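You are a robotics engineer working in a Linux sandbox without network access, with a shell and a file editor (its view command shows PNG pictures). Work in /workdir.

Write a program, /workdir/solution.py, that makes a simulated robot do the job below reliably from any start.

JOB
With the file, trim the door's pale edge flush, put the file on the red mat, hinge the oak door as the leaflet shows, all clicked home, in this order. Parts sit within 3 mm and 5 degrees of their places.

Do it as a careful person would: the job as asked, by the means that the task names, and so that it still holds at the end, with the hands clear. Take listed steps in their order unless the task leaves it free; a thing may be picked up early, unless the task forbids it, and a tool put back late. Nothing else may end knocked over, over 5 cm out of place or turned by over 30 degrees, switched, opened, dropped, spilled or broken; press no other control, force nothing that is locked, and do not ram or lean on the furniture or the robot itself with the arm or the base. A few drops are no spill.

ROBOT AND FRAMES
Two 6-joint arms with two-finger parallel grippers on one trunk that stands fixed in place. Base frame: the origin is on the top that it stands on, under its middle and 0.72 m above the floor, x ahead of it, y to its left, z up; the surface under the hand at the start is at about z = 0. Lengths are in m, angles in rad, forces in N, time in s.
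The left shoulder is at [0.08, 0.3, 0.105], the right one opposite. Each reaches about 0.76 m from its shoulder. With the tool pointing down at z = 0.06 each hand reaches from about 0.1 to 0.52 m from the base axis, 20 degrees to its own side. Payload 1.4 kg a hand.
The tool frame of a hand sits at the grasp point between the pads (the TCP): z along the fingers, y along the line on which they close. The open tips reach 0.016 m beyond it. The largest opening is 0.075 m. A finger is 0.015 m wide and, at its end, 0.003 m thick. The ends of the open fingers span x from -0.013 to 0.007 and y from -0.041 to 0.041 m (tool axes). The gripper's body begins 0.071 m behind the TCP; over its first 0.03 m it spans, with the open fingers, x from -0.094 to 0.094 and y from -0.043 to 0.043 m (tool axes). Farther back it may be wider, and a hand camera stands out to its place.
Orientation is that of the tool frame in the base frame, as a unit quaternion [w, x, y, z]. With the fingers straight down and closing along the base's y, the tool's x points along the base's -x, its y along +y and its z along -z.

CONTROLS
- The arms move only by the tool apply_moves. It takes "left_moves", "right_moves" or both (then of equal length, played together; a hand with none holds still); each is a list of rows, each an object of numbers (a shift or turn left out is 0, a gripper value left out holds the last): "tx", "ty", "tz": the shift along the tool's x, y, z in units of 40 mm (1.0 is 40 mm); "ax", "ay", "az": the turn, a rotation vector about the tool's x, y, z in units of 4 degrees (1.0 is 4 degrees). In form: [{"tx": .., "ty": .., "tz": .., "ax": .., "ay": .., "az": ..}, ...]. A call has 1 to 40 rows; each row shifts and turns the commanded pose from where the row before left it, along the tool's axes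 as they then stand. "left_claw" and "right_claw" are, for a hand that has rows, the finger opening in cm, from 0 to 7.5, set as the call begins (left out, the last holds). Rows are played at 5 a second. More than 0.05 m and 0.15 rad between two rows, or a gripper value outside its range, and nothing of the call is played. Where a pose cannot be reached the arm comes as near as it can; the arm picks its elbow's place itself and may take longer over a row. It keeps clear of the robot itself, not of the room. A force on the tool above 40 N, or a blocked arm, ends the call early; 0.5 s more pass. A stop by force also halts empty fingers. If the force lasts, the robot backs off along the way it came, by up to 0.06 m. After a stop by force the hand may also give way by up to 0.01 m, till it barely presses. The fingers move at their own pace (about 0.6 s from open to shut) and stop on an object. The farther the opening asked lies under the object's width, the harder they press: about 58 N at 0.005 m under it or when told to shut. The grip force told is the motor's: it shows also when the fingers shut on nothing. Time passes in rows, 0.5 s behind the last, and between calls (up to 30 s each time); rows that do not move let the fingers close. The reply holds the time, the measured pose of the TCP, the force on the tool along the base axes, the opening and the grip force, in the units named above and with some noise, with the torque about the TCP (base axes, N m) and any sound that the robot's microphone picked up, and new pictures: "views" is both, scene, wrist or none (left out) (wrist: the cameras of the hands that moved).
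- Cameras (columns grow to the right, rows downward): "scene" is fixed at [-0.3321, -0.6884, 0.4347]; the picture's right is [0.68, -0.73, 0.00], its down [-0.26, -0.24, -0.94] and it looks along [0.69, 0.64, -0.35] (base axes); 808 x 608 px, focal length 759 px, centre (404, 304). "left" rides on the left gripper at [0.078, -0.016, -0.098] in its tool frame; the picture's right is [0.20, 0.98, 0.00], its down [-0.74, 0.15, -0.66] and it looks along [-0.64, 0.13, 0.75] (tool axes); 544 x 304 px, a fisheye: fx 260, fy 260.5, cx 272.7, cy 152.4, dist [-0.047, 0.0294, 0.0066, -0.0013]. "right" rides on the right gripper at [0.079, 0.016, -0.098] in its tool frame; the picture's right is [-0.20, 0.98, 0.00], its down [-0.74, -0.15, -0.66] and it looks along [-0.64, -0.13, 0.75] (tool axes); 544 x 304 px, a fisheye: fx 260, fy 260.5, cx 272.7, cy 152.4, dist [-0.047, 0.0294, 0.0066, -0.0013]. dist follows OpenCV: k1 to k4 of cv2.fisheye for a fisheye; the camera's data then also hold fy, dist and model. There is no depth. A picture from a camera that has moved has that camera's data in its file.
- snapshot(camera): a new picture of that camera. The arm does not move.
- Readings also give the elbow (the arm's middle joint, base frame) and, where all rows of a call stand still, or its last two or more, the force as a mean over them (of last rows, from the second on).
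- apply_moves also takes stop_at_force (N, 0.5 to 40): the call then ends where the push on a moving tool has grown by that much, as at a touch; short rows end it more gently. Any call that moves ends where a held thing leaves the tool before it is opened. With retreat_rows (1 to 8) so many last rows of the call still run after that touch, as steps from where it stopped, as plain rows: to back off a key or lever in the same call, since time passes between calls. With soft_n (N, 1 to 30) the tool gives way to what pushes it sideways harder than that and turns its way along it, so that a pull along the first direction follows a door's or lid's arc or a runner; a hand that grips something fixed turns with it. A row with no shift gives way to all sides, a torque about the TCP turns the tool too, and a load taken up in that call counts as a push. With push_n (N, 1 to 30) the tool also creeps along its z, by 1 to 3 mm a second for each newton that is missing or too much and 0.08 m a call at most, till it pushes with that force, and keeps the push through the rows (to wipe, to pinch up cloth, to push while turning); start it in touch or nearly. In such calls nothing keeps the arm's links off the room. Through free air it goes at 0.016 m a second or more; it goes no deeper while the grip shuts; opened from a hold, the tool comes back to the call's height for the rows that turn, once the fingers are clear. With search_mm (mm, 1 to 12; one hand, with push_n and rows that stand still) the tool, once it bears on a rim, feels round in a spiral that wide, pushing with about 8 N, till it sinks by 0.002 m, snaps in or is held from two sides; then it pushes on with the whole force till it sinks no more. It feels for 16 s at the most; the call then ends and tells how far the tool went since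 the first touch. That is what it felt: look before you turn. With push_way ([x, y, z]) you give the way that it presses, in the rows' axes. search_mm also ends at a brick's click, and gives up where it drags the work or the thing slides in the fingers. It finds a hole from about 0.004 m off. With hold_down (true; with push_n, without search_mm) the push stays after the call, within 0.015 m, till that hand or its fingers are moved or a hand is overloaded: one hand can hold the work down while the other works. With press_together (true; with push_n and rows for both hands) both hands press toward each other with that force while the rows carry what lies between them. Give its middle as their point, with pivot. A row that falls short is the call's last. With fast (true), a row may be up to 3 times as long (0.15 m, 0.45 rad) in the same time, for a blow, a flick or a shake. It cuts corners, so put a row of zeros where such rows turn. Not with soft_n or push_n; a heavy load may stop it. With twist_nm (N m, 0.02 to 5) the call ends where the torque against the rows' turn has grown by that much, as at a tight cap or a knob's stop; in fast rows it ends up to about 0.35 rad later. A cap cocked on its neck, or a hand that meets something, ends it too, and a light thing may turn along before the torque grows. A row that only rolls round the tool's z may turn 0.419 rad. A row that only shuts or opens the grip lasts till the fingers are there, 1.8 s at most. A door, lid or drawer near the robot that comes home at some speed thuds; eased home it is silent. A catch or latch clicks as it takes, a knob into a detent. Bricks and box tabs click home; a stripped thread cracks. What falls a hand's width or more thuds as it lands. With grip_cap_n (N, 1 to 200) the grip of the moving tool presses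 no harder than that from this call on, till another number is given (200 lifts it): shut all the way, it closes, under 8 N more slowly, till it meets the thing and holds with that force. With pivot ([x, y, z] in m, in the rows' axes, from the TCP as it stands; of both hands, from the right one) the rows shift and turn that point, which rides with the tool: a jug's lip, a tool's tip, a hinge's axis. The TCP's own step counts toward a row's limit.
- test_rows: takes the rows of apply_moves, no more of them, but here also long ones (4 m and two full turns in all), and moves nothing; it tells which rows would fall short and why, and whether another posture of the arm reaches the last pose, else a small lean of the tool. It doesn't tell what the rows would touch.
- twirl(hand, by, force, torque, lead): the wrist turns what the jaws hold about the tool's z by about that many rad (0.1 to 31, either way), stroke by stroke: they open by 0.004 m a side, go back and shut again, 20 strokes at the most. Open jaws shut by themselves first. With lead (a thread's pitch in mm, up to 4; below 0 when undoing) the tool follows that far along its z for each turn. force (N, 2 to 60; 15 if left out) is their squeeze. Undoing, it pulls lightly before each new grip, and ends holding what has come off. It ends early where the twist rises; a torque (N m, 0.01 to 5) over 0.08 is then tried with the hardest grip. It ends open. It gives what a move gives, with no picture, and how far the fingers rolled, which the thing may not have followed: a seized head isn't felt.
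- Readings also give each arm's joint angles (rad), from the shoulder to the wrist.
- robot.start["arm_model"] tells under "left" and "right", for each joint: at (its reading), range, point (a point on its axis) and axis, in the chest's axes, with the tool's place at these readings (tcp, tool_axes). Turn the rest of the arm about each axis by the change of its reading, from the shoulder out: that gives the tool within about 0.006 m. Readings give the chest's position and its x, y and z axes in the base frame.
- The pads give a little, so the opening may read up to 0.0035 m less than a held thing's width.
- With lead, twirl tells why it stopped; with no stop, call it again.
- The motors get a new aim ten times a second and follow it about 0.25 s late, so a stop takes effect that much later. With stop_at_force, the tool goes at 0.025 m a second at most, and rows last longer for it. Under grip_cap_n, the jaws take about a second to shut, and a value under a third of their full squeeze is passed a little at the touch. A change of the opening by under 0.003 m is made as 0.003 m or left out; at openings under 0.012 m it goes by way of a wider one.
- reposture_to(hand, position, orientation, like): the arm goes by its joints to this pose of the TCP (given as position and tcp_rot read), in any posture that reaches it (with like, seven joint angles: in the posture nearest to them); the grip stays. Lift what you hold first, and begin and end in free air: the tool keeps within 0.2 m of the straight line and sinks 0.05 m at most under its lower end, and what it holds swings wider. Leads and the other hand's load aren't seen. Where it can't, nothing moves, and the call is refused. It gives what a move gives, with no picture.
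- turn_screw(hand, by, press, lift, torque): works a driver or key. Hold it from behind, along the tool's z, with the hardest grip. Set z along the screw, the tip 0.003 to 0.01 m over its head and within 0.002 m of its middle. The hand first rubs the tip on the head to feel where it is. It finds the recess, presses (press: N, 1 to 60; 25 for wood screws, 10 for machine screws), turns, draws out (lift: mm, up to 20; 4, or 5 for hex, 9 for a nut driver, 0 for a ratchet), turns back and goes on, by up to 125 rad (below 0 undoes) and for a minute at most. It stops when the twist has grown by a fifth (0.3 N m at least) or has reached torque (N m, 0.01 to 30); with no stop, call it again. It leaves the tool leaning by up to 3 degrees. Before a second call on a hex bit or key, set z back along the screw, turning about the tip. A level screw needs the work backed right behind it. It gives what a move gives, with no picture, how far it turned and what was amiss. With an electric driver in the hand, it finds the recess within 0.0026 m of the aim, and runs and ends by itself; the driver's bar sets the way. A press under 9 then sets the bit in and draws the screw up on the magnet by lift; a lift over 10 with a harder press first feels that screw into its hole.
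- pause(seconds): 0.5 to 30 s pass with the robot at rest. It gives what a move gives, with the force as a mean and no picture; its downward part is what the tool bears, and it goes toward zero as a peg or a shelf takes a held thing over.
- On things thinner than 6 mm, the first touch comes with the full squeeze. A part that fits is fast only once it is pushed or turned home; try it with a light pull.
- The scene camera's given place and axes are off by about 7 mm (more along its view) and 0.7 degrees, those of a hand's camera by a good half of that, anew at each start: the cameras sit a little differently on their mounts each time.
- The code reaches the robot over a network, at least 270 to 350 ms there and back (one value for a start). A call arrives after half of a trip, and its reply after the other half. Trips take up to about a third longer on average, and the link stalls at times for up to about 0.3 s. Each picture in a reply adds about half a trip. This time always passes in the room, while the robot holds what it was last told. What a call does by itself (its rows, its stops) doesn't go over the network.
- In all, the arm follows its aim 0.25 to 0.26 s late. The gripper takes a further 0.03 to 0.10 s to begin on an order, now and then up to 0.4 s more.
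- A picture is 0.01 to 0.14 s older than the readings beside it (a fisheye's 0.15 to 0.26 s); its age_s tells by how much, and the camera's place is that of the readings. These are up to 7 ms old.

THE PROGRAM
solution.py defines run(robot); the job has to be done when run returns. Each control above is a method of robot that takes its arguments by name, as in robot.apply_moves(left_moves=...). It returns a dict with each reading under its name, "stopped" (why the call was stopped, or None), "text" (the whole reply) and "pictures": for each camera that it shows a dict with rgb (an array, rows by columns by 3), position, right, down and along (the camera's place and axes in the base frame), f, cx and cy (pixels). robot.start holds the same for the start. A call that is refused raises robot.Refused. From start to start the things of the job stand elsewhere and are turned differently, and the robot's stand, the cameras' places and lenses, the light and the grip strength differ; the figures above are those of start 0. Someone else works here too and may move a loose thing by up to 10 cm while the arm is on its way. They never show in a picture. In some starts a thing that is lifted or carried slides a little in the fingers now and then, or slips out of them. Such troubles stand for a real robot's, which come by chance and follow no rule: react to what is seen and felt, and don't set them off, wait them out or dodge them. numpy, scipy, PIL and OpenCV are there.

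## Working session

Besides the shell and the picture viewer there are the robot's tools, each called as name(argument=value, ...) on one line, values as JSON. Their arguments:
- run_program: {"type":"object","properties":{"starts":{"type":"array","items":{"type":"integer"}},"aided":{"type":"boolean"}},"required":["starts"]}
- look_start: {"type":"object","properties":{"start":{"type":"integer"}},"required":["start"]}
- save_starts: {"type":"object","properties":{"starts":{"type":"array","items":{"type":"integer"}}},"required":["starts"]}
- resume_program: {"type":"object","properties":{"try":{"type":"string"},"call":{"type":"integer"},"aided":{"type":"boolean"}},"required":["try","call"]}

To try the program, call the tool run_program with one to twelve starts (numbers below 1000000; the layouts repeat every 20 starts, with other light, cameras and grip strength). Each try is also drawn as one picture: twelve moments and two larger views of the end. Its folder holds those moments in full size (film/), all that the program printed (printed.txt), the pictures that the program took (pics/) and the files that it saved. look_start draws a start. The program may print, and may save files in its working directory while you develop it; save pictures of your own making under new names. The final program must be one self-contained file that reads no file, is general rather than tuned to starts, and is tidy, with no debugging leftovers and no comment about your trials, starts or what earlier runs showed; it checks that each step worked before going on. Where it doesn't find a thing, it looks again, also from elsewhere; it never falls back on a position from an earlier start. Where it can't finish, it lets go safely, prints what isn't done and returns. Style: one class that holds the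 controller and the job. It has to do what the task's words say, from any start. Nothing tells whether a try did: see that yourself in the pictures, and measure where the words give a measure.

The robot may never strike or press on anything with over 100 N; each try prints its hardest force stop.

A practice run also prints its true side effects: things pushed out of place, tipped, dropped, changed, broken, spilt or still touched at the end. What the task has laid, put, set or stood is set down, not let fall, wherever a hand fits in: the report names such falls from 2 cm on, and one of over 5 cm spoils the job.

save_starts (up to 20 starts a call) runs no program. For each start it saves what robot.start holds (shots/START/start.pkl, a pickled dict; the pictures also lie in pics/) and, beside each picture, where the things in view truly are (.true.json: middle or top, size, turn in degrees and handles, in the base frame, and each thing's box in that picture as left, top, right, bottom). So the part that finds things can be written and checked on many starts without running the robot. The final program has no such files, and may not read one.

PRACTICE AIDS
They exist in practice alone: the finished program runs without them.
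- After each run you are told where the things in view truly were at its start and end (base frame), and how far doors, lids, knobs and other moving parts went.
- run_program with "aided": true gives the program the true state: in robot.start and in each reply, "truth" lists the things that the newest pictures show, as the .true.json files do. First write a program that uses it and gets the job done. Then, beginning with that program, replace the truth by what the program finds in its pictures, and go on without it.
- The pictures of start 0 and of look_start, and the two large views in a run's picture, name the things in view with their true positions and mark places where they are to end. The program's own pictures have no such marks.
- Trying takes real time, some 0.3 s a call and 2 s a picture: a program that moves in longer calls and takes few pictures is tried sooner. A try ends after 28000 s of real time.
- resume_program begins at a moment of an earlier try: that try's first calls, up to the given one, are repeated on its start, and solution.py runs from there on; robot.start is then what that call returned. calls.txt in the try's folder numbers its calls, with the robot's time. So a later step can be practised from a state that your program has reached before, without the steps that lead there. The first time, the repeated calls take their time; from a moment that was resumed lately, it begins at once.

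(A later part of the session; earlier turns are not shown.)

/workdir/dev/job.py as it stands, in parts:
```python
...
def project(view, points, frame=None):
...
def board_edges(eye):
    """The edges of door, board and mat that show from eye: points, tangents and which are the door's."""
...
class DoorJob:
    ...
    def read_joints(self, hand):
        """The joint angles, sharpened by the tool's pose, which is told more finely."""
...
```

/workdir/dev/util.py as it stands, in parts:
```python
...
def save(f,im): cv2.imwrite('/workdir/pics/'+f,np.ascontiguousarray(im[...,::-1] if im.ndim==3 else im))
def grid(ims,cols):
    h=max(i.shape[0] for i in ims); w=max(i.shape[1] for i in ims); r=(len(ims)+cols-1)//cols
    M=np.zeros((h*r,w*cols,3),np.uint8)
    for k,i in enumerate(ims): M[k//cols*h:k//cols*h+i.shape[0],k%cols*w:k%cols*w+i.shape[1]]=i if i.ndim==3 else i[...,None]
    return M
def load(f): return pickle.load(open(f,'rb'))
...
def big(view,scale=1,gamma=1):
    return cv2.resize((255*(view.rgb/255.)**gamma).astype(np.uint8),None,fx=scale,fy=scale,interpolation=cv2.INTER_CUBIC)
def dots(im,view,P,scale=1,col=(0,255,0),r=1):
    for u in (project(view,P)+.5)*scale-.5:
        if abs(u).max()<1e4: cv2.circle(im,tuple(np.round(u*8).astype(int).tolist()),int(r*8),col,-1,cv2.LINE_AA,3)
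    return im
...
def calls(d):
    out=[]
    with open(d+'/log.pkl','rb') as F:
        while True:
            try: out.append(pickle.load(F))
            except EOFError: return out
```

run_program(starts=[100,105,107,110,112,113,114,116,117,119], aided=true)

```text
start 100: the program ran to its end; ended at 110 s after 32 calls; force stops 0; side effects: none; picture: runs/022_start100/film.png
truly, at the start (base frame, m): file middle [0.319, -0.325, 0.028], turned 30.0 degrees; small oak door middle [0.269, -0.02, 0.041], turned -90.0 degrees; red mat top [0.319, -0.325, 0.021], turned -90.0 degrees; cup hinge middle [0.225, 0.215, 0.023], turned -90.0 degrees; cup hinge middle [0.225, 0.315, 0.023], turned -90.0 degrees; expanding pin middle [0.319, 0.19, 0.017], turned -90.0 degrees; expanding pin middle [0.319, 0.235, 0.017], turned -90.0 degrees; arm cover middle [0.394, 0.215, 0.019], turned -90.0 degrees; expanding pin middle [0.293, 0.443, 0.011], turned -4.0 degrees; expanding pin middle [0.233, 0.477, 0.006], turned 176.0 degrees; arm cover middle [0.394, 0.265, 0.019], turned -90.0 degrees; hinge leaflet middle [0.594, -0.245, 0.133], turned -90.0 degrees; press leaflet middle [0.594, 0.205, 0.133], turned -90.0 degrees; door job board middle [0.319, -0.02, 0.021], turned -90.0 degrees; rough pine batten middle [0.81, -0.382, 0.014], turned 90.0 degrees; white spirit bottle middle [0.76, -0.04, 0.122], turned 70.0 degrees
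truly, at the end (base frame, m): file middle [0.319, -0.325, 0.028], turned 30.0 degrees; small oak door middle [0.269, -0.02, 0.041], turned -90.0 degrees; red mat top [0.319, -0.325, 0.021], turned -90.0 degrees; cup hinge middle [0.225, 0.215, 0.023], turned -90.0 degrees; cup hinge middle [0.225, 0.315, 0.023], turned -90.0 degrees; expanding pin middle [0.319, 0.19, 0.017], turned -90.0 degrees; expanding pin middle [0.319, 0.235, 0.017], turned -90.0 degrees; arm cover middle [0.394, 0.215, 0.019], turned -90.0 degrees; expanding pin middle [0.293, 0.443, 0.011], turned -4.0 degrees; expanding pin middle [0.233, 0.477, 0.006], turned 176.0 degrees; arm cover middle [0.394, 0.265, 0.019], turned -90.0 degrees; door job board middle [0.319, -0.02, 0.021], turned -90.0 degrees; press leaflet middle [0.594, 0.205, 0.133], turned -90.0 degrees
checkpoint cal call 11

start 105: the program ran to its end; ended at 115 s after 34 calls; force stops 0; side effects: none; picture: runs/022_start105/film.png
truly, at the start (base frame, m): file middle [0.369, -0.225, 0.028], turned 30.0 degrees; small oak door middle [0.319, 0.08, 0.041], turned -90.0 degrees; red mat top [0.369, -0.225, 0.021], turned -90.0 degrees; cup hinge middle [0.275, 0.315, 0.023], turned -90.0 degrees; cup hinge middle [0.192, 0.442, 0.02], turned -135.0 degrees; expanding pin middle [0.369, 0.29, 0.017], turned -90.0 degrees; expanding pin middle [0.145, 0.236, 0.006], turned -98.0 degrees; arm cover middle [0.444, 0.315, 0.019], turned -90.0 degrees; expanding pin middle [0.369, 0.38, 0.017], turned -90.0 degrees; expanding pin middle [0.29, 0.523, 0.011], turned 70.0 degrees; arm cover middle [0.444, 0.365, 0.019], turned -90.0 degrees; press leaflet middle [0.644, 0.305, 0.133], turned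 -90.0 degrees; door job board middle [0.369, 0.08, 0.021], turned -90.0 degrees; hinge leaflet middle [0.644, -0.145, 0.133], turned -90.0 degrees
truly, at the end (base frame, m): file middle [0.369, -0.225, 0.028], turned 30.0 degrees; small oak door middle [0.319, 0.08, 0.041], turned -90.0 degrees; red mat top [0.369, -0.225, 0.021], turned -90.0 degrees; cup hinge middle [0.275, 0.317, 0.024], turned -86.0 degrees; cup hinge middle [0.192, 0.442, 0.02], turned -135.0 degrees; expanding pin middle [0.369, 0.29, 0.017], turned -90.0 degrees; expanding pin middle [0.145, 0.236, 0.006], turned -98.0 degrees; arm cover middle [0.444, 0.315, 0.019], turned -90.0 degrees; expanding pin middle [0.369, 0.38, 0.017], turned -90.0 degrees; expanding pin middle [0.28, 0.619, 0.011], turned -49.0 degrees; arm cover middle [0.444, 0.365, 0.019], turned -90.0 degrees; door job board middle [0.369, 0.08, 0.021], turned -90.0 degrees; press leaflet middle [0.644, 0.305, 0.133], turned -90.0 degrees
checkpoint cal call 11

start 107: the program ran to its end; ended at 96 s after 28 calls; force stops 0; side effects: none; picture: runs/022_start107/film.png
truly, at the start (base frame, m): file middle [0.319, -0.225, 0.028], turned 30.0 degrees; small oak door middle [0.269, 0.08, 0.041], turned -90.0 degrees; red mat top [0.319, -0.225, 0.021], turned -90.0 degrees; cup hinge middle [0.225, 0.315, 0.023], turned -90.0 degrees; cup hinge middle [0.144, 0.437, 0.016], turned -76.0 degrees; expanding pin middle [0.319, 0.29, 0.017], turned -90.0 degrees; expanding pin middle [0.319, 0.335, 0.017], turned -90.0 degrees; arm cover middle [0.394, 0.315, 0.019], turned -90.0 degrees; expanding pin middle [0.319, 0.38, 0.017], turned -90.0 degrees; expanding pin middle [0.319, 0.425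, 0.017], turned -90.0 degrees; arm cover middle [0.394, 0.365, 0.019], turned -90.0 degrees; press leaflet middle [0.594, 0.305, 0.133], turned -90.0 degrees; hinge leaflet middle [0.594, -0.145, 0.133], turned -90.0 degrees; door job board middle [0.319, 0.08, 0.021], turned -90.0 degrees; rough pine batten middle [0.81, -0.282, 0.014], turned 90.0 degrees; white spirit bottle middle [0.76, 0.06, 0.122], turned 70.0 degrees
truly, at the end (base frame, m): file middle [0.319, -0.225, 0.028], turned 30.0 degrees; small oak door middle [0.269, 0.08, 0.041], turned -90.0 degrees; red mat top [0.319, -0.225, 0.021], turned -90.0 degrees; cup hinge middle [0.225, 0.315, 0.023], turned -90.0 degrees; cup hinge middle [0.144, 0.437, 0.016], turned -76.0 degrees; expanding pin middle [0.319, 0.29, 0.017], turned -90.0 degrees; expanding pin middle [0.319, 0.335, 0.017], turned -90.0 degrees; arm cover middle [0.394, 0.315, 0.019], turned -90.0 degrees; expanding pin middle [0.319, 0.38, 0.017], turned -90.0 degrees; expanding pin middle [0.319, 0.425, 0.017], turned -90.0 degrees; arm cover middle [0.394, 0.365, 0.019], turned -90.0 degrees; door job board middle [0.319, 0.08, 0.021], turned -90.0 degrees; press leaflet middle [0.594, 0.305, 0.133], turned -90.0 degrees
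checkpoint cal call 11

start 110: the program ran to its end; ended at 109 s after 33 calls; force stops 0; side effects: none; picture: runs/022_start110/film.png
truly, at the start (base frame, m): file middle [0.369, -0.175, 0.028], turned 30.0 degrees; small oak door middle [0.319, 0.13, 0.041], turned -90.0 degrees; red mat top [0.369, -0.175, 0.021], turned -90.0 degrees; cup hinge middle [0.275, 0.365, 0.023], turned -90.0 degrees; cup hinge middle [0.325, 0.555, 0.02], turned -159.0 degrees; expanding pin middle [0.184, 0.066, 0.011], turned 33.0 degrees; expanding pin middle [0.369, 0.385, 0.017], turned -90.0 degrees; arm cover middle [0.18, 0.38, 0.011], turned -89.0 degrees; expanding pin middle [0.178, 0.348, 0.006], turned 83.0 degrees; expanding pin middle [0.257, 0.476, 0.017], turned 138.0 degrees; arm cover middle [0.178, 0.441, 0.011], turned 84.0 degrees; hinge leaflet middle [0.644, -0.095, 0.133], turned -90.0 degrees; door job board middle [0.369, 0.13, 0.021], turned -90.0 degrees
truly, at the end (base frame, m): file middle [0.369, -0.175, 0.028], turned 30.0 degrees; small oak door middle [0.319, 0.13, 0.041], turned -90.0 degrees; red mat top [0.369, -0.175, 0.021], turned -90.0 degrees; cup hinge middle [0.275, 0.365, 0.023], turned -90.0 degrees; cup hinge middle [0.325, 0.555, 0.02], turned -159.0 degrees; expanding pin middle [0.184, 0.066, 0.011], turned 33.0 degrees; expanding pin middle [0.369, 0.385, 0.017], turned -90.0 degrees; arm cover middle [0.18, 0.38, 0.011], turned -89.0 degrees; expanding pin middle [0.178, 0.348, 0.006], turned 83.0 degrees; expanding pin middle [0.257, 0.476, 0.017], turned 138.0 degrees; arm cover middle [0.178, 0.441, 0.011], turned 84.0 degrees; door job board middle [0.369, 0.13, 0.021], turned -90.0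 degrees; press leaflet middle [0.644, 0.355, 0.133], turned -90.0 degrees
checkpoint cal call 10

start 112: the program ran to its end; ended at 113 s after 35 calls; force stops 0; side effects: none; picture: runs/022_start112/film.png
truly, at the start (base frame, m): file middle [0.369, -0.325, 0.028], turned 30.0 degrees; small oak door middle [0.319, -0.02, 0.041], turned -90.0 degrees; red mat top [0.369, -0.325, 0.021], turned -90.0 degrees; cup hinge middle [0.275, 0.215, 0.023], turned -90.0 degrees; cup hinge middle [0.36, 0.414, 0.02], turned 130.0 degrees; expanding pin middle [0.369, 0.19, 0.017], turned -90.0 degrees; expanding pin middle [0.241, 0.316, 0.017], turned 24.0 degrees; arm cover middle [0.444, 0.215, 0.019], turned -90.0 degrees; expanding pin middle [0.265, 0.42, 0.011], turned -96.0 degrees; expanding pin middle [0.369, 0.325, 0.017], turned -90.0 degrees; arm cover middle [0.444, 0.265, 0.019], turned -90.0 degrees; hinge leaflet middle [0.644, -0.245, 0.133], turned -90.0 degrees; press leaflet middle [0.644, 0.205, 0.133], turned -90.0 degrees; door job board middle [0.369, -0.02, 0.021], turned -90.0 degrees
truly, at the end (base frame, m): file middle [0.369, -0.325, 0.028], turned 30.0 degrees; small oak door middle [0.319, -0.02, 0.041], turned -90.0 degrees; red mat top [0.369, -0.325, 0.021], turned -90.0 degrees; cup hinge middle [0.275, 0.215, 0.023], turned -90.0 degrees; cup hinge middle [0.36, 0.414, 0.02], turned 130.0 degrees; expanding pin middle [0.369, 0.19, 0.017], turned -90.0 degrees; expanding pin middle [0.241, 0.316, 0.017], turned 24.0 degrees; arm cover middle [0.444, 0.215, 0.019], turned -90.0 degrees; expanding pin middle [0.265, 0.42, 0.011], turned -96.0 degrees; expanding pin middle [0.369, 0.325, 0.017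], turned -90.0 degrees; arm cover middle [0.444, 0.265, 0.019], turned -90.0 degrees; door job board middle [0.369, -0.02, 0.021], turned -90.0 degrees; press leaflet middle [0.644, 0.205, 0.133], turned -90.0 degrees
checkpoint cal call 11

start 113: the program ran to its end; ended at 125 s after 37 calls; force stops 0; side effects: none; picture: runs/022_start113/film.png
truly, at the start (base frame, m): file middle [0.369, -0.325, 0.028], turned 30.0 degrees; small oak door middle [0.319, -0.02, 0.041], turned -90.0 degrees; red mat top [0.369, -0.325, 0.021], turned -90.0 degrees; cup hinge middle [0.275, 0.215, 0.023], turned -90.0 degrees; cup hinge middle [0.275, 0.315, 0.023], turned -90.0 degrees; expanding pin middle [0.191, 0.204, 0.017], turned 166.0 degrees; expanding pin middle [0.369, 0.235, 0.017], turned -90.0 degrees; arm cover middle [0.444, 0.215, 0.019], turned -90.0 degrees; expanding pin middle [0.371, 0.468, 0.006], turned -8.0 degrees; expanding pin middle [0.309, 0.42, 0.011], turned 6.0 degrees; arm cover middle [0.444, 0.265, 0.019], turned -90.0 degrees; hinge leaflet middle [0.644, -0.245, 0.133], turned -90.0 degrees; press leaflet middle [0.644, 0.205, 0.133], turned -90.0 degrees; door job board middle [0.369, -0.02, 0.021], turned -90.0 degrees
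truly, at the end (base frame, m): file middle [0.369, -0.325, 0.028], turned 30.0 degrees; small oak door middle [0.319, -0.02, 0.041], turned -90.0 degrees; red mat top [0.369, -0.325, 0.021], turned -90.0 degrees; cup hinge middle [0.275, 0.215, 0.023], turned -90.0 degrees; cup hinge middle [0.275, 0.315, 0.023], turned -90.0 degrees; expanding pin middle [0.191, 0.204, 0.017], turned 166.0 degrees; expanding pin middle [0.369, 0.235, 0.017], turned -90.0 degrees; arm cover middle [0.444, 0.215, 0.019], turned -90.0 degrees; expanding pin middle [0.371, 0.468, 0.006], turned -8.0 degrees; expanding pin middle [0.309, 0.42, 0.011], turned 6.0 degrees; arm cover middle [0.444, 0.265, 0.019], turned -90.0 degrees; door job board middle [0.369, -0.02, 0.021], turned -90.0 degrees; press leaflet middle [0.644, 0.205, 0.133], turned -90.0 degrees
checkpoint cal call 11

start 114: the program ran to its end; ended at 137 s after 41 calls; force stops 0; side effects: none; picture: runs/022_start114/film.png
truly, at the start (base frame, m): file middle [0.369, -0.375, 0.028], turned 30.0 degrees; small oak door middle [0.319, -0.07, 0.041], turned -90.0 degrees; red mat top [0.369, -0.375, 0.021], turned -90.0 degrees; cup hinge middle [0.275, 0.165, 0.023], turned -90.0 degrees; cup hinge middle [0.275, 0.265, 0.023], turned -90.0 degrees; expanding pin middle [0.369, 0.14, 0.017], turned -90.0 degrees; expanding pin middle [0.16, 0.112, 0.011], turned 82.0 degrees; arm cover middle [0.176, 0.185, 0.009], turned 6.0 degrees; expanding pin middle [0.408, 0.371, 0.006], turned -171.0 degrees; expanding pin middle [0.274, 0.369, 0.011], turned 45.0 degrees; arm cover middle [0.444, 0.215, 0.019], turned -90.0 degrees; hinge leaflet middle [0.644, -0.295, 0.133], turned -90.0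 degrees; door job board middle [0.369, -0.07, 0.021], turned -90.0 degrees; press leaflet middle [0.644, 0.155, 0.133], turned -90.0 degrees
truly, at the end (base frame, m): file middle [0.369, -0.375, 0.028], turned 30.0 degrees; small oak door middle [0.319, -0.07, 0.041], turned -90.0 degrees; red mat top [0.369, -0.375, 0.021], turned -90.0 degrees; cup hinge middle [0.275, 0.165, 0.023], turned -90.0 degrees; cup hinge middle [0.275, 0.265, 0.023], turned -90.0 degrees; expanding pin middle [0.369, 0.14, 0.017], turned -90.0 degrees; expanding pin middle [0.16, 0.112, 0.011], turned 82.0 degrees; arm cover middle [0.176, 0.185, 0.009], turned 6.0 degrees; expanding pin middle [0.408, 0.371, 0.006], turned -171.0 degrees; expanding pin middle [0.274, 0.369, 0.011], turned 45.0 degrees; arm cover middle [0.444, 0.215, 0.019], turned -90.0 degrees; door job board middle [0.369, -0.07, 0.021], turned -90.0 degrees
checkpoint cal call 11

start 116: the program ran to its end; ended at 120 s after 37 calls; force stops 0; side effects: none; picture: runs/022_start116/film.png
truly, at the start (base frame, m): file middle [0.369, -0.275, 0.028], turned 30.0 degrees; small oak door middle [0.319, 0.03, 0.041], turned -90.0 degrees; red mat top [0.369, -0.275, 0.021], turned -90.0 degrees; cup hinge middle [0.275, 0.265, 0.023], turned -90.0 degrees; cup hinge middle [0.275, 0.365, 0.023], turned -90.0 degrees; expanding pin middle [0.369, 0.24, 0.017], turned -90.0 degrees; expanding pin middle [0.187, 0.407, 0.011], turned -59.0 degrees; arm cover middle [0.375, 0.48, 0.009], turned -91.0 degrees; expanding pin middle [0.369, 0.33, 0.017], turned -90.0 degrees; expanding pin middle [0.328, 0.463, 0.017], turned -35.0 degrees; arm cover middle [0.177, 0.333, 0.009],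 turned -158.0 degrees; hinge leaflet middle [0.644, -0.195, 0.133], turned -90.0 degrees; door job board middle [0.369, 0.03, 0.021], turned -90.0 degrees
truly, at the end (base frame, m): file middle [0.369, -0.275, 0.028], turned 30.0 degrees; small oak door middle [0.319, 0.03, 0.041], turned -90.0 degrees; red mat top [0.369, -0.275, 0.021], turned -90.0 degrees; cup hinge middle [0.275, 0.265, 0.023], turned -90.0 degrees; cup hinge middle [0.275, 0.365, 0.023], turned -90.0 degrees; expanding pin middle [0.369, 0.24, 0.017], turned -90.0 degrees; expanding pin middle [0.187, 0.407, 0.011], turned -59.0 degrees; arm cover middle [0.375, 0.48, 0.009], turned -91.0 degrees; expanding pin middle [0.369, 0.33, 0.017], turned -90.0 degrees; expanding pin middle [0.328, 0.463, 0.017], turned -35.0 degrees; arm cover middle [0.177, 0.333, 0.009], turned -158.0 degrees; door job board middle [0.369, 0.03, 0.021], turned -90.0 degrees; press leaflet middle [0.644, 0.255, 0.133], turned -90.0 degrees
checkpoint cal call 11

start 117: the program ran to its end; ended at 120 s after 36 calls; force stops 0; side effects: none; picture: runs/022_start117/film.png
truly, at the start (base frame, m): file middle [0.369, -0.375, 0.028], turned 30.0 degrees; small oak door middle [0.319, -0.07, 0.041], turned -90.0 degrees; red mat top [0.369, -0.375, 0.021], turned -90.0 degrees; cup hinge middle [0.275, 0.165, 0.023], turned -90.0 degrees; cup hinge middle [0.275, 0.265, 0.023], turned -90.0 degrees; expanding pin middle [0.145, 0.139, 0.006], turned 106.0 degrees; expanding pin middle [0.369, 0.185, 0.017], turned -90.0 degrees; arm cover middle [0.183, 0.238, 0.006], turned 0.0 degrees; expanding pin middle [0.369, 0.23, 0.017], turned -90.0 degrees; expanding pin middle [0.369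, 0.275, 0.017], turned -90.0 degrees; arm cover middle [0.317, 0.376, 0.006], turned 106.0 degrees; hinge leaflet middle [0.644, -0.295, 0.133], turned -90.0 degrees; door job board middle [0.369, -0.07, 0.021], turned -90.0 degrees; press leaflet middle [0.644, 0.155, 0.133], turned -90.0 degrees
truly, at the end (base frame, m): file middle [0.369, -0.375, 0.028], turned 30.0 degrees; small oak door middle [0.319, -0.07, 0.041], turned -90.0 degrees; red mat top [0.369, -0.375, 0.021], turned -90.0 degrees; cup hinge middle [0.275, 0.165, 0.023], turned -90.0 degrees; cup hinge middle [0.275, 0.265, 0.023], turned -90.0 degrees; expanding pin middle [0.145, 0.139, 0.006], turned 106.0 degrees; expanding pin middle [0.369, 0.185, 0.017], turned -90.0 degrees; arm cover middle [0.183, 0.238, 0.006], turned 0.0 degrees; expanding pin middle [0.369, 0.23, 0.017], turned -90.0 degrees; expanding pin middle [0.369, 0.275, 0.017], turned -90.0 degrees; arm cover middle [0.317, 0.376, 0.006], turned 106.0 degrees; door job board middle [0.369, -0.07, 0.021], turned -90.0 degrees
checkpoint cal call 10

start 119: the program ran to its end; ended at 125 s after 38 calls; force stops 0; side effects: none; picture: runs/022_start119/film.png
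truly, at the start (base frame, m): file middle [0.369, -0.375, 0.028], turned 30.0 degrees; small oak door middle [0.319, -0.07, 0.041], turned -90.0 degrees; red mat top [0.369, -0.375, 0.021], turned -90.0 degrees; cup hinge middle [0.275, 0.165, 0.023], turned -90.0 degrees; cup hinge middle [0.275, 0.265, 0.023], turned -90.0 degrees; expanding pin middle [0.369, 0.14, 0.017], turned -90.0 degrees; expanding pin middle [0.291, 0.369, 0.011], turned -46.0 degrees; arm cover middle [0.172, 0.123, 0.006], turned 159.0 degrees; expanding pin middle [0.183, 0.277, 0.011], turned 21.0 degrees; expanding pin middle [0.322, 0.422, 0.006], turned -169.0 degrees; arm cover middle [0.444, 0.215, 0.019], turned -90.0 degrees; hinge leaflet middle [0.644, -0.295, 0.133], turned -90.0 degrees; door job board middle [0.369, -0.07, 0.021], turned -90.0 degrees; press leaflet middle [0.644, 0.155, 0.133], turned -90.0 degrees
truly, at the end (base frame, m): file middle [0.369, -0.375, 0.028], turned 30.0 degrees; small oak door middle [0.319, -0.07, 0.041], turned -90.0 degrees; red mat top [0.369, -0.375, 0.021], turned -90.0 degrees; cup hinge middle [0.275, 0.165, 0.023], turned -90.0 degrees; cup hinge middle [0.275, 0.265, 0.023], turned -90.0 degrees; expanding pin middle [0.369, 0.14, 0.017], turned -90.0 degrees; expanding pin middle [0.291, 0.369, 0.011], turned -46.0 degrees; arm cover middle [0.172, 0.123, 0.006], turned 159.0 degrees; expanding pin middle [0.183, 0.277, 0.011], turned 21.0 degrees; expanding pin middle [0.322, 0.422, 0.006], turned -169.0 degrees; arm cover middle [0.444, 0.215, 0.019], turned -90.0 degrees; door job board middle [0.369, -0.07, 0.021], turned -90.0 degrees
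checkpoint cal call 11
```

```bash
cd /workdir/dev; cat > ds.py <<'E'
from util import *
import glob
RUNS=sorted(glob.glob('/workdir/runs/022_start*'))
def view(d,n): return load(f'{d}/v{n:03d}.pkl')
def dataset(d):
    index,seen=load(d+'/index.pkl')
    return [n for t,n in index if t=='survey'],[(t,ns) for t,ns in index if isinstance(t,dict)],index[-1][1],seen
def crop(v,P,half,zoom,gamma=.8):
    c=np.round(project(v,P)).astype(int); im=np.pad(v.rgb,((half*2,)*2,(half*2,)*2,(0,0)))[c[1]+half:c[1]+3*half,c[0]+half:c[0]+3*half]
    return cv2.resize((255*(im/255.)**gamma).astype(np.uint8),None,fx=zoom,fy=zoom,interpolation=cv2.INTER_CUBIC)[::-1,::-1].copy()
E
python - <<'E'
from ds import *
ims=[]
for d in (RUNS[3],RUNS[6]):
    s,c,r,seen=dataset(d)
    for n in s:
        v=view(d,n); im=big(v,1,.8)[::-1,::-1].copy(); cv2.putText(im,f'{d[-3:]}:{n} {v.agree:.2f}',(4,14),0,.45,(0,255,0)); ims.append(im)
save('a.png',grid(ims,3))
for kind,half,zoom,cols in (('pin',24,3,12),('cover',40,2,9),('hinge',90,1.3,6)):
    ims=[]
    for d in RUNS:
        s,c,r,seen=dataset(d)
        for t,ns in c:
            if kind in t['name']:
                for n in (ns+ns+ns)[:3]:
                    v=view(d,n); im=crop(v,np.array(t['centre'])-v.origin,half,zoom); cv2.putText(im,f'{d[-3:]}:{n} t{t["tilt"]} {v.agree:.2f}',(2,10),0,.36,(0,255,0)); ims.append(im)
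    save(kind+'.png',grid(ims,cols))
E
```

```text
(no output)
```

View /workdir/pics/a.png

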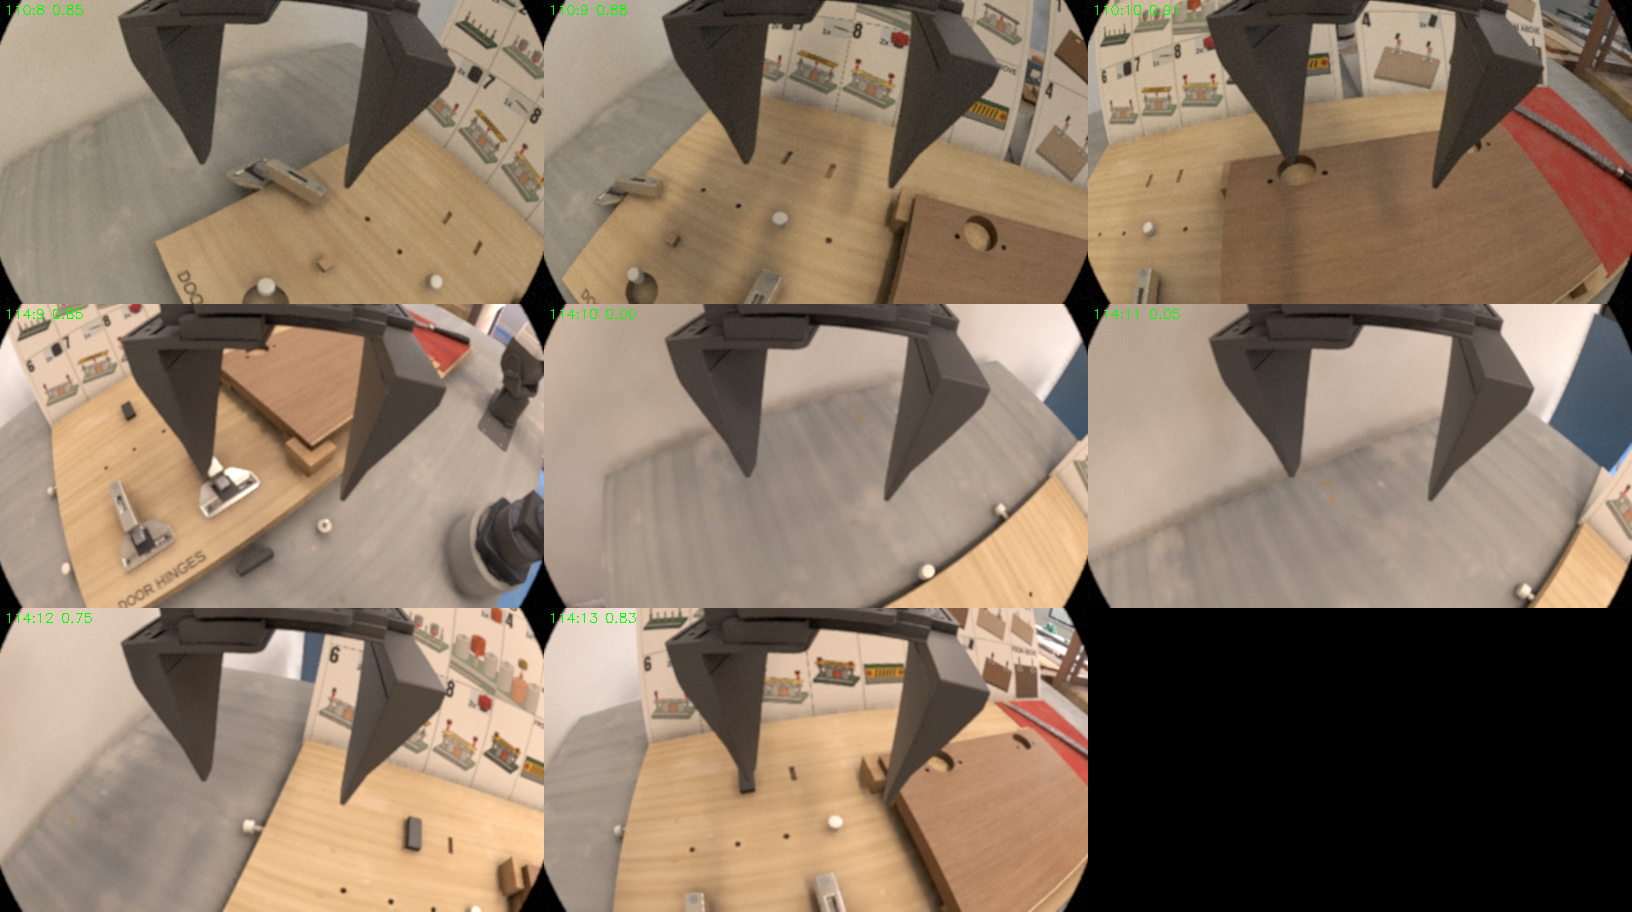

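View /workdir/pics/pin.png

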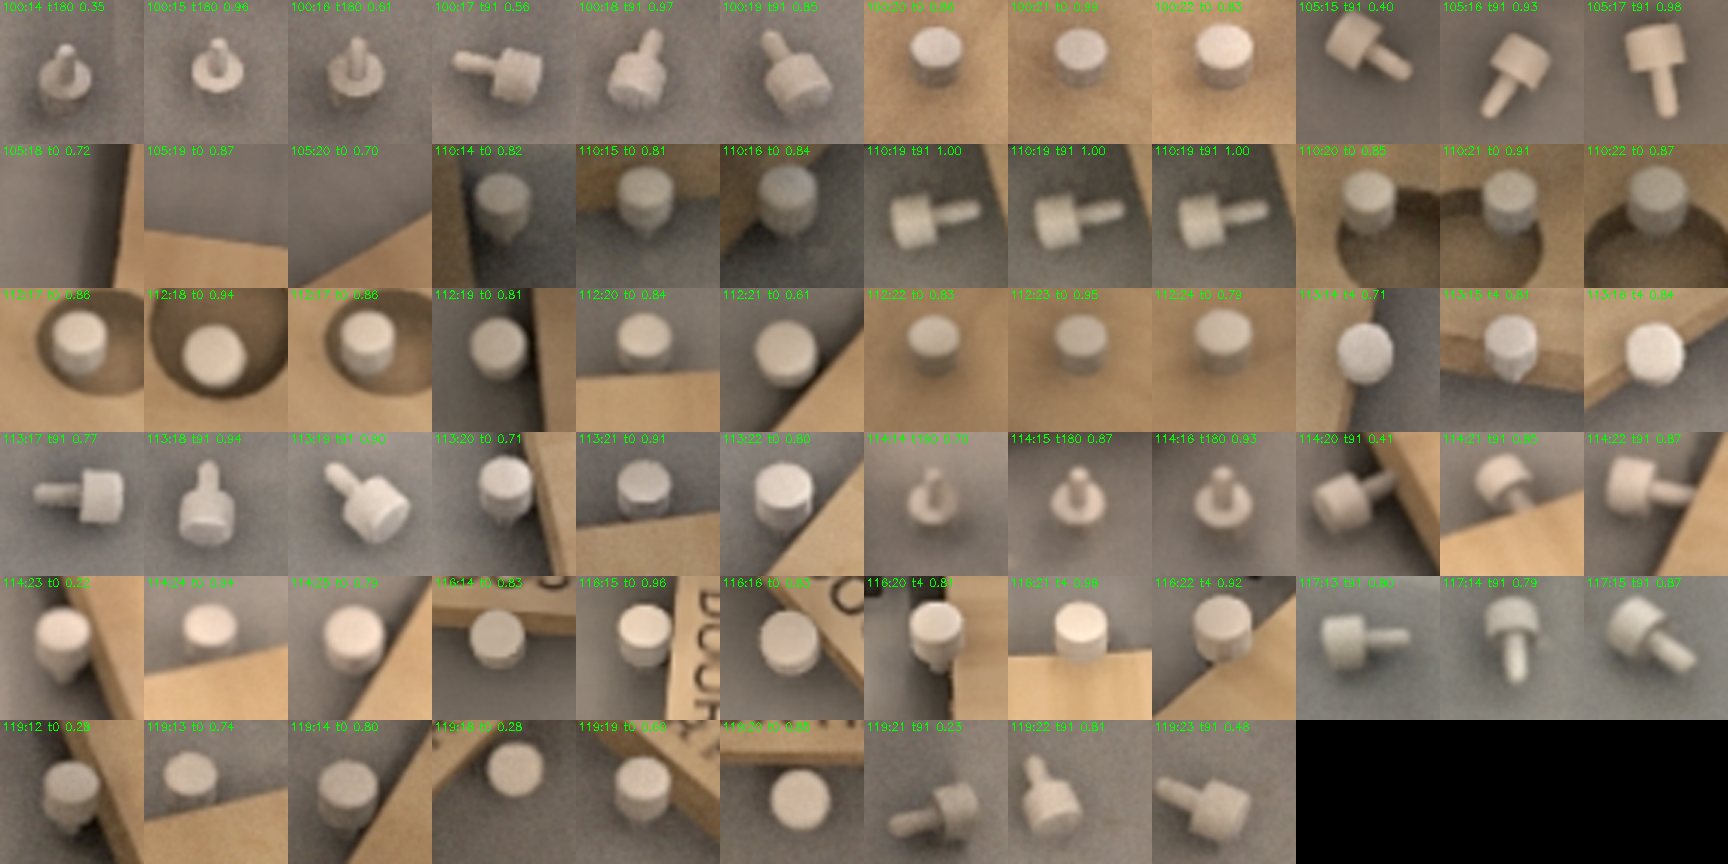

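View /workdir/pics/cover.png

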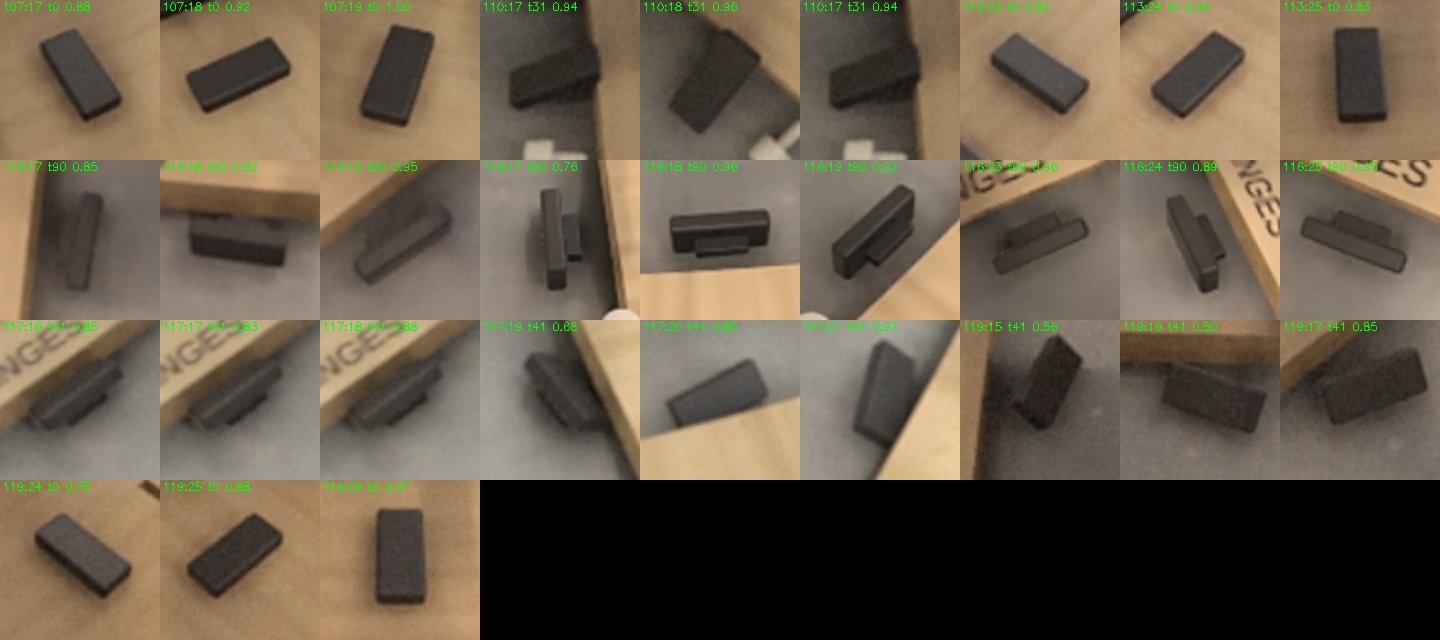

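View /workdir/pics/hinge.png

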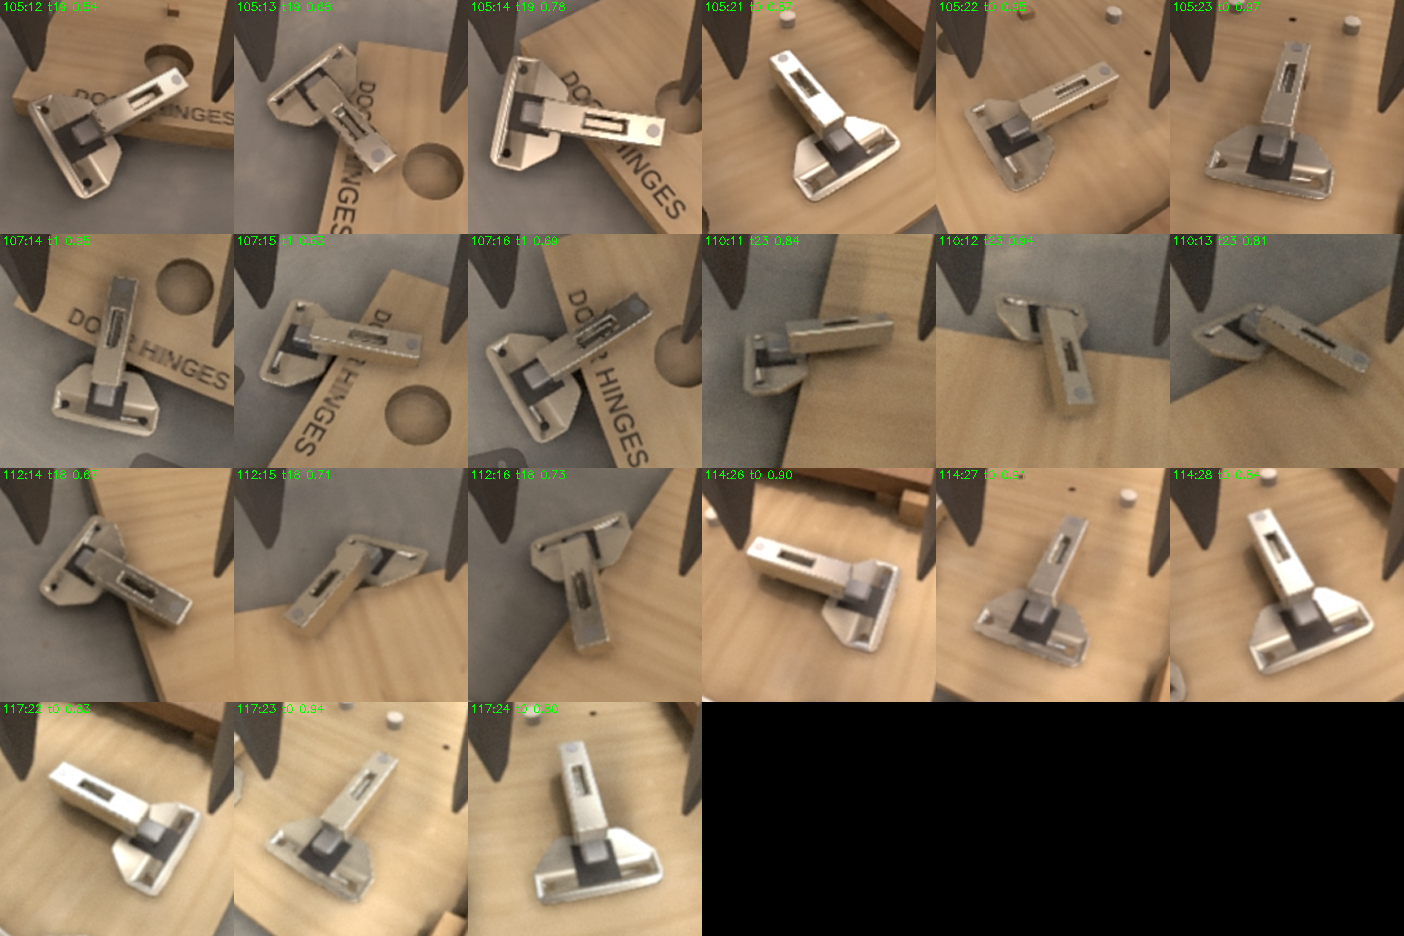

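```bash
cd /workdir/dev; cat >> ds.py <<'E'
def replay(d,cls=DoorJob):
    """yields (job, saved view, n) with job.reading set to that call, before look"""
    ck=load(d+'/ck_cal.pkl'); st=ck['robot'][1]; j=cls(Record(start=st)); j.board=ck['board']
    V={}
    for f in sorted(glob.glob(d+'/v*.pkl')): v=load(f); v.n=int(f.split('/v')[-1][:-4]); V[v.call]=v
    for n,name,k,o in calls(d):
        before={h:j.read_joints(h)[0] for h in HANDS}; j.reading=o
        for h,a in j.arms.items(): a.play=np.clip(a.play+before[h]-j.read_joints(h)[0],-PLAY,PLAY)
        if n in V:
            v=V[n]; j.reading=dict(o,pictures={v.hand:dict(rgb=v.rgb,f=v.focal[0],fy=v.focal[1],cx=v.centre[0],cy=v.centre[1],dist=v.dist,position=[0,0,0],right=[1,0,0],down=[0,1,0],along=[0,0,1])})
            yield j,v
E
python - <<'E'
from ds import *
ims=[]
for d,ns in ((RUNS[9],(12,15,18,19,21,23)),(RUNS[0],(14,17)),(RUNS[6],(23,))):
    for n in ns:
        v=view(d,n); im=big(v,1,.7); dots(im,v,board_edges(v.frame[:3,3])[0],r=.7); im=im[::-1,::-1].copy(); cv2.putText(im,f'{d[-3:]}:{n} {v.agree:.2f} {(v.twist*[1e3,1e3,1e3,57,57,57]).round(1)}',(4,14),0,.45,(0,255,0)); ims.append(im)
save('a.png',grid(ims,3))
for d in RUNS: print(d[-3:],' '.join(f'{load(f).agree:.2f}'[1:] for f in sorted(glob.glob(d+'/v*.pkl'))))
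E
```

```text
100 .95 .87 .94 .95 .90 .87 .96 .93 .89 .72 .35 .00 .90 .35 .96 .61 .56 .97 .85 .86 .99 .83 .95 .81 .75
105 .92 .59 .93 .52 .93 .84 .96 .89 .68 .94 .92 .54 .68 .78 .40 .93 .98 .72 .87 .70 .87 .95 .97 .43 .51 .33 .68
107 .95 .63 .61 .40 .91 .85 .96 .90 .83 .54 .75 .94 .96 .95 .63 .69 .88 .92 .00 .33 .61 .73
110 .92 .93 .40 .91 .84 .89 .89 .85 .88 .91 .84 .94 .81 .82 .81 .84 .94 .96 .00 .85 .91 .87 .88 .91 .83 .79
112 .90 .62 .92 .95 .89 .84 .94 .87 .87 .74 .25 .66 .85 .67 .71 .73 .86 .94 .81 .84 .61 .83 .95 .79 .95 .58 .47 .45
113 .86 .88 .89 .87 .74 .83 .92 .91 .84 .92 .35 .66 .83 .71 .81 .84 .77 .94 .90 .71 .91 .80 .81 .94 .83 .87 .93 .88 .72
114 .95 .62 .96 .94 .90 .83 .96 .91 .85 .00 .05 .75 .83 .70 .87 .93 .85 .62 .95 .41 .85 .87 .22 .94 .79 .90 .91 .84 .98 .97 .85 .83
116 .94 .93 .91 .95 .94 .86 .98 .89 .82 .79 .87 .98 .94 .83 .96 .83 .76 .96 .92 .81 .98 .92 .96 .89 .95 .94 .97 .85 .78
117 .93 .90 .93 .95 .85 .93 .89 .94 .05 .30 .54 .86 .80 .79 .87 .85 .83 .88 .68 .85 .97 .83 .94 .80 .94 .96 .90 .82
119 .94 .92 .90 .95 .90 .59 .95 .92 .15 .67 .83 .28 .74 .80 .56 .50 .85 .28 .60 .85 .23 .81 .48 .75 .88 .97 .98 .93 .84 .79
```

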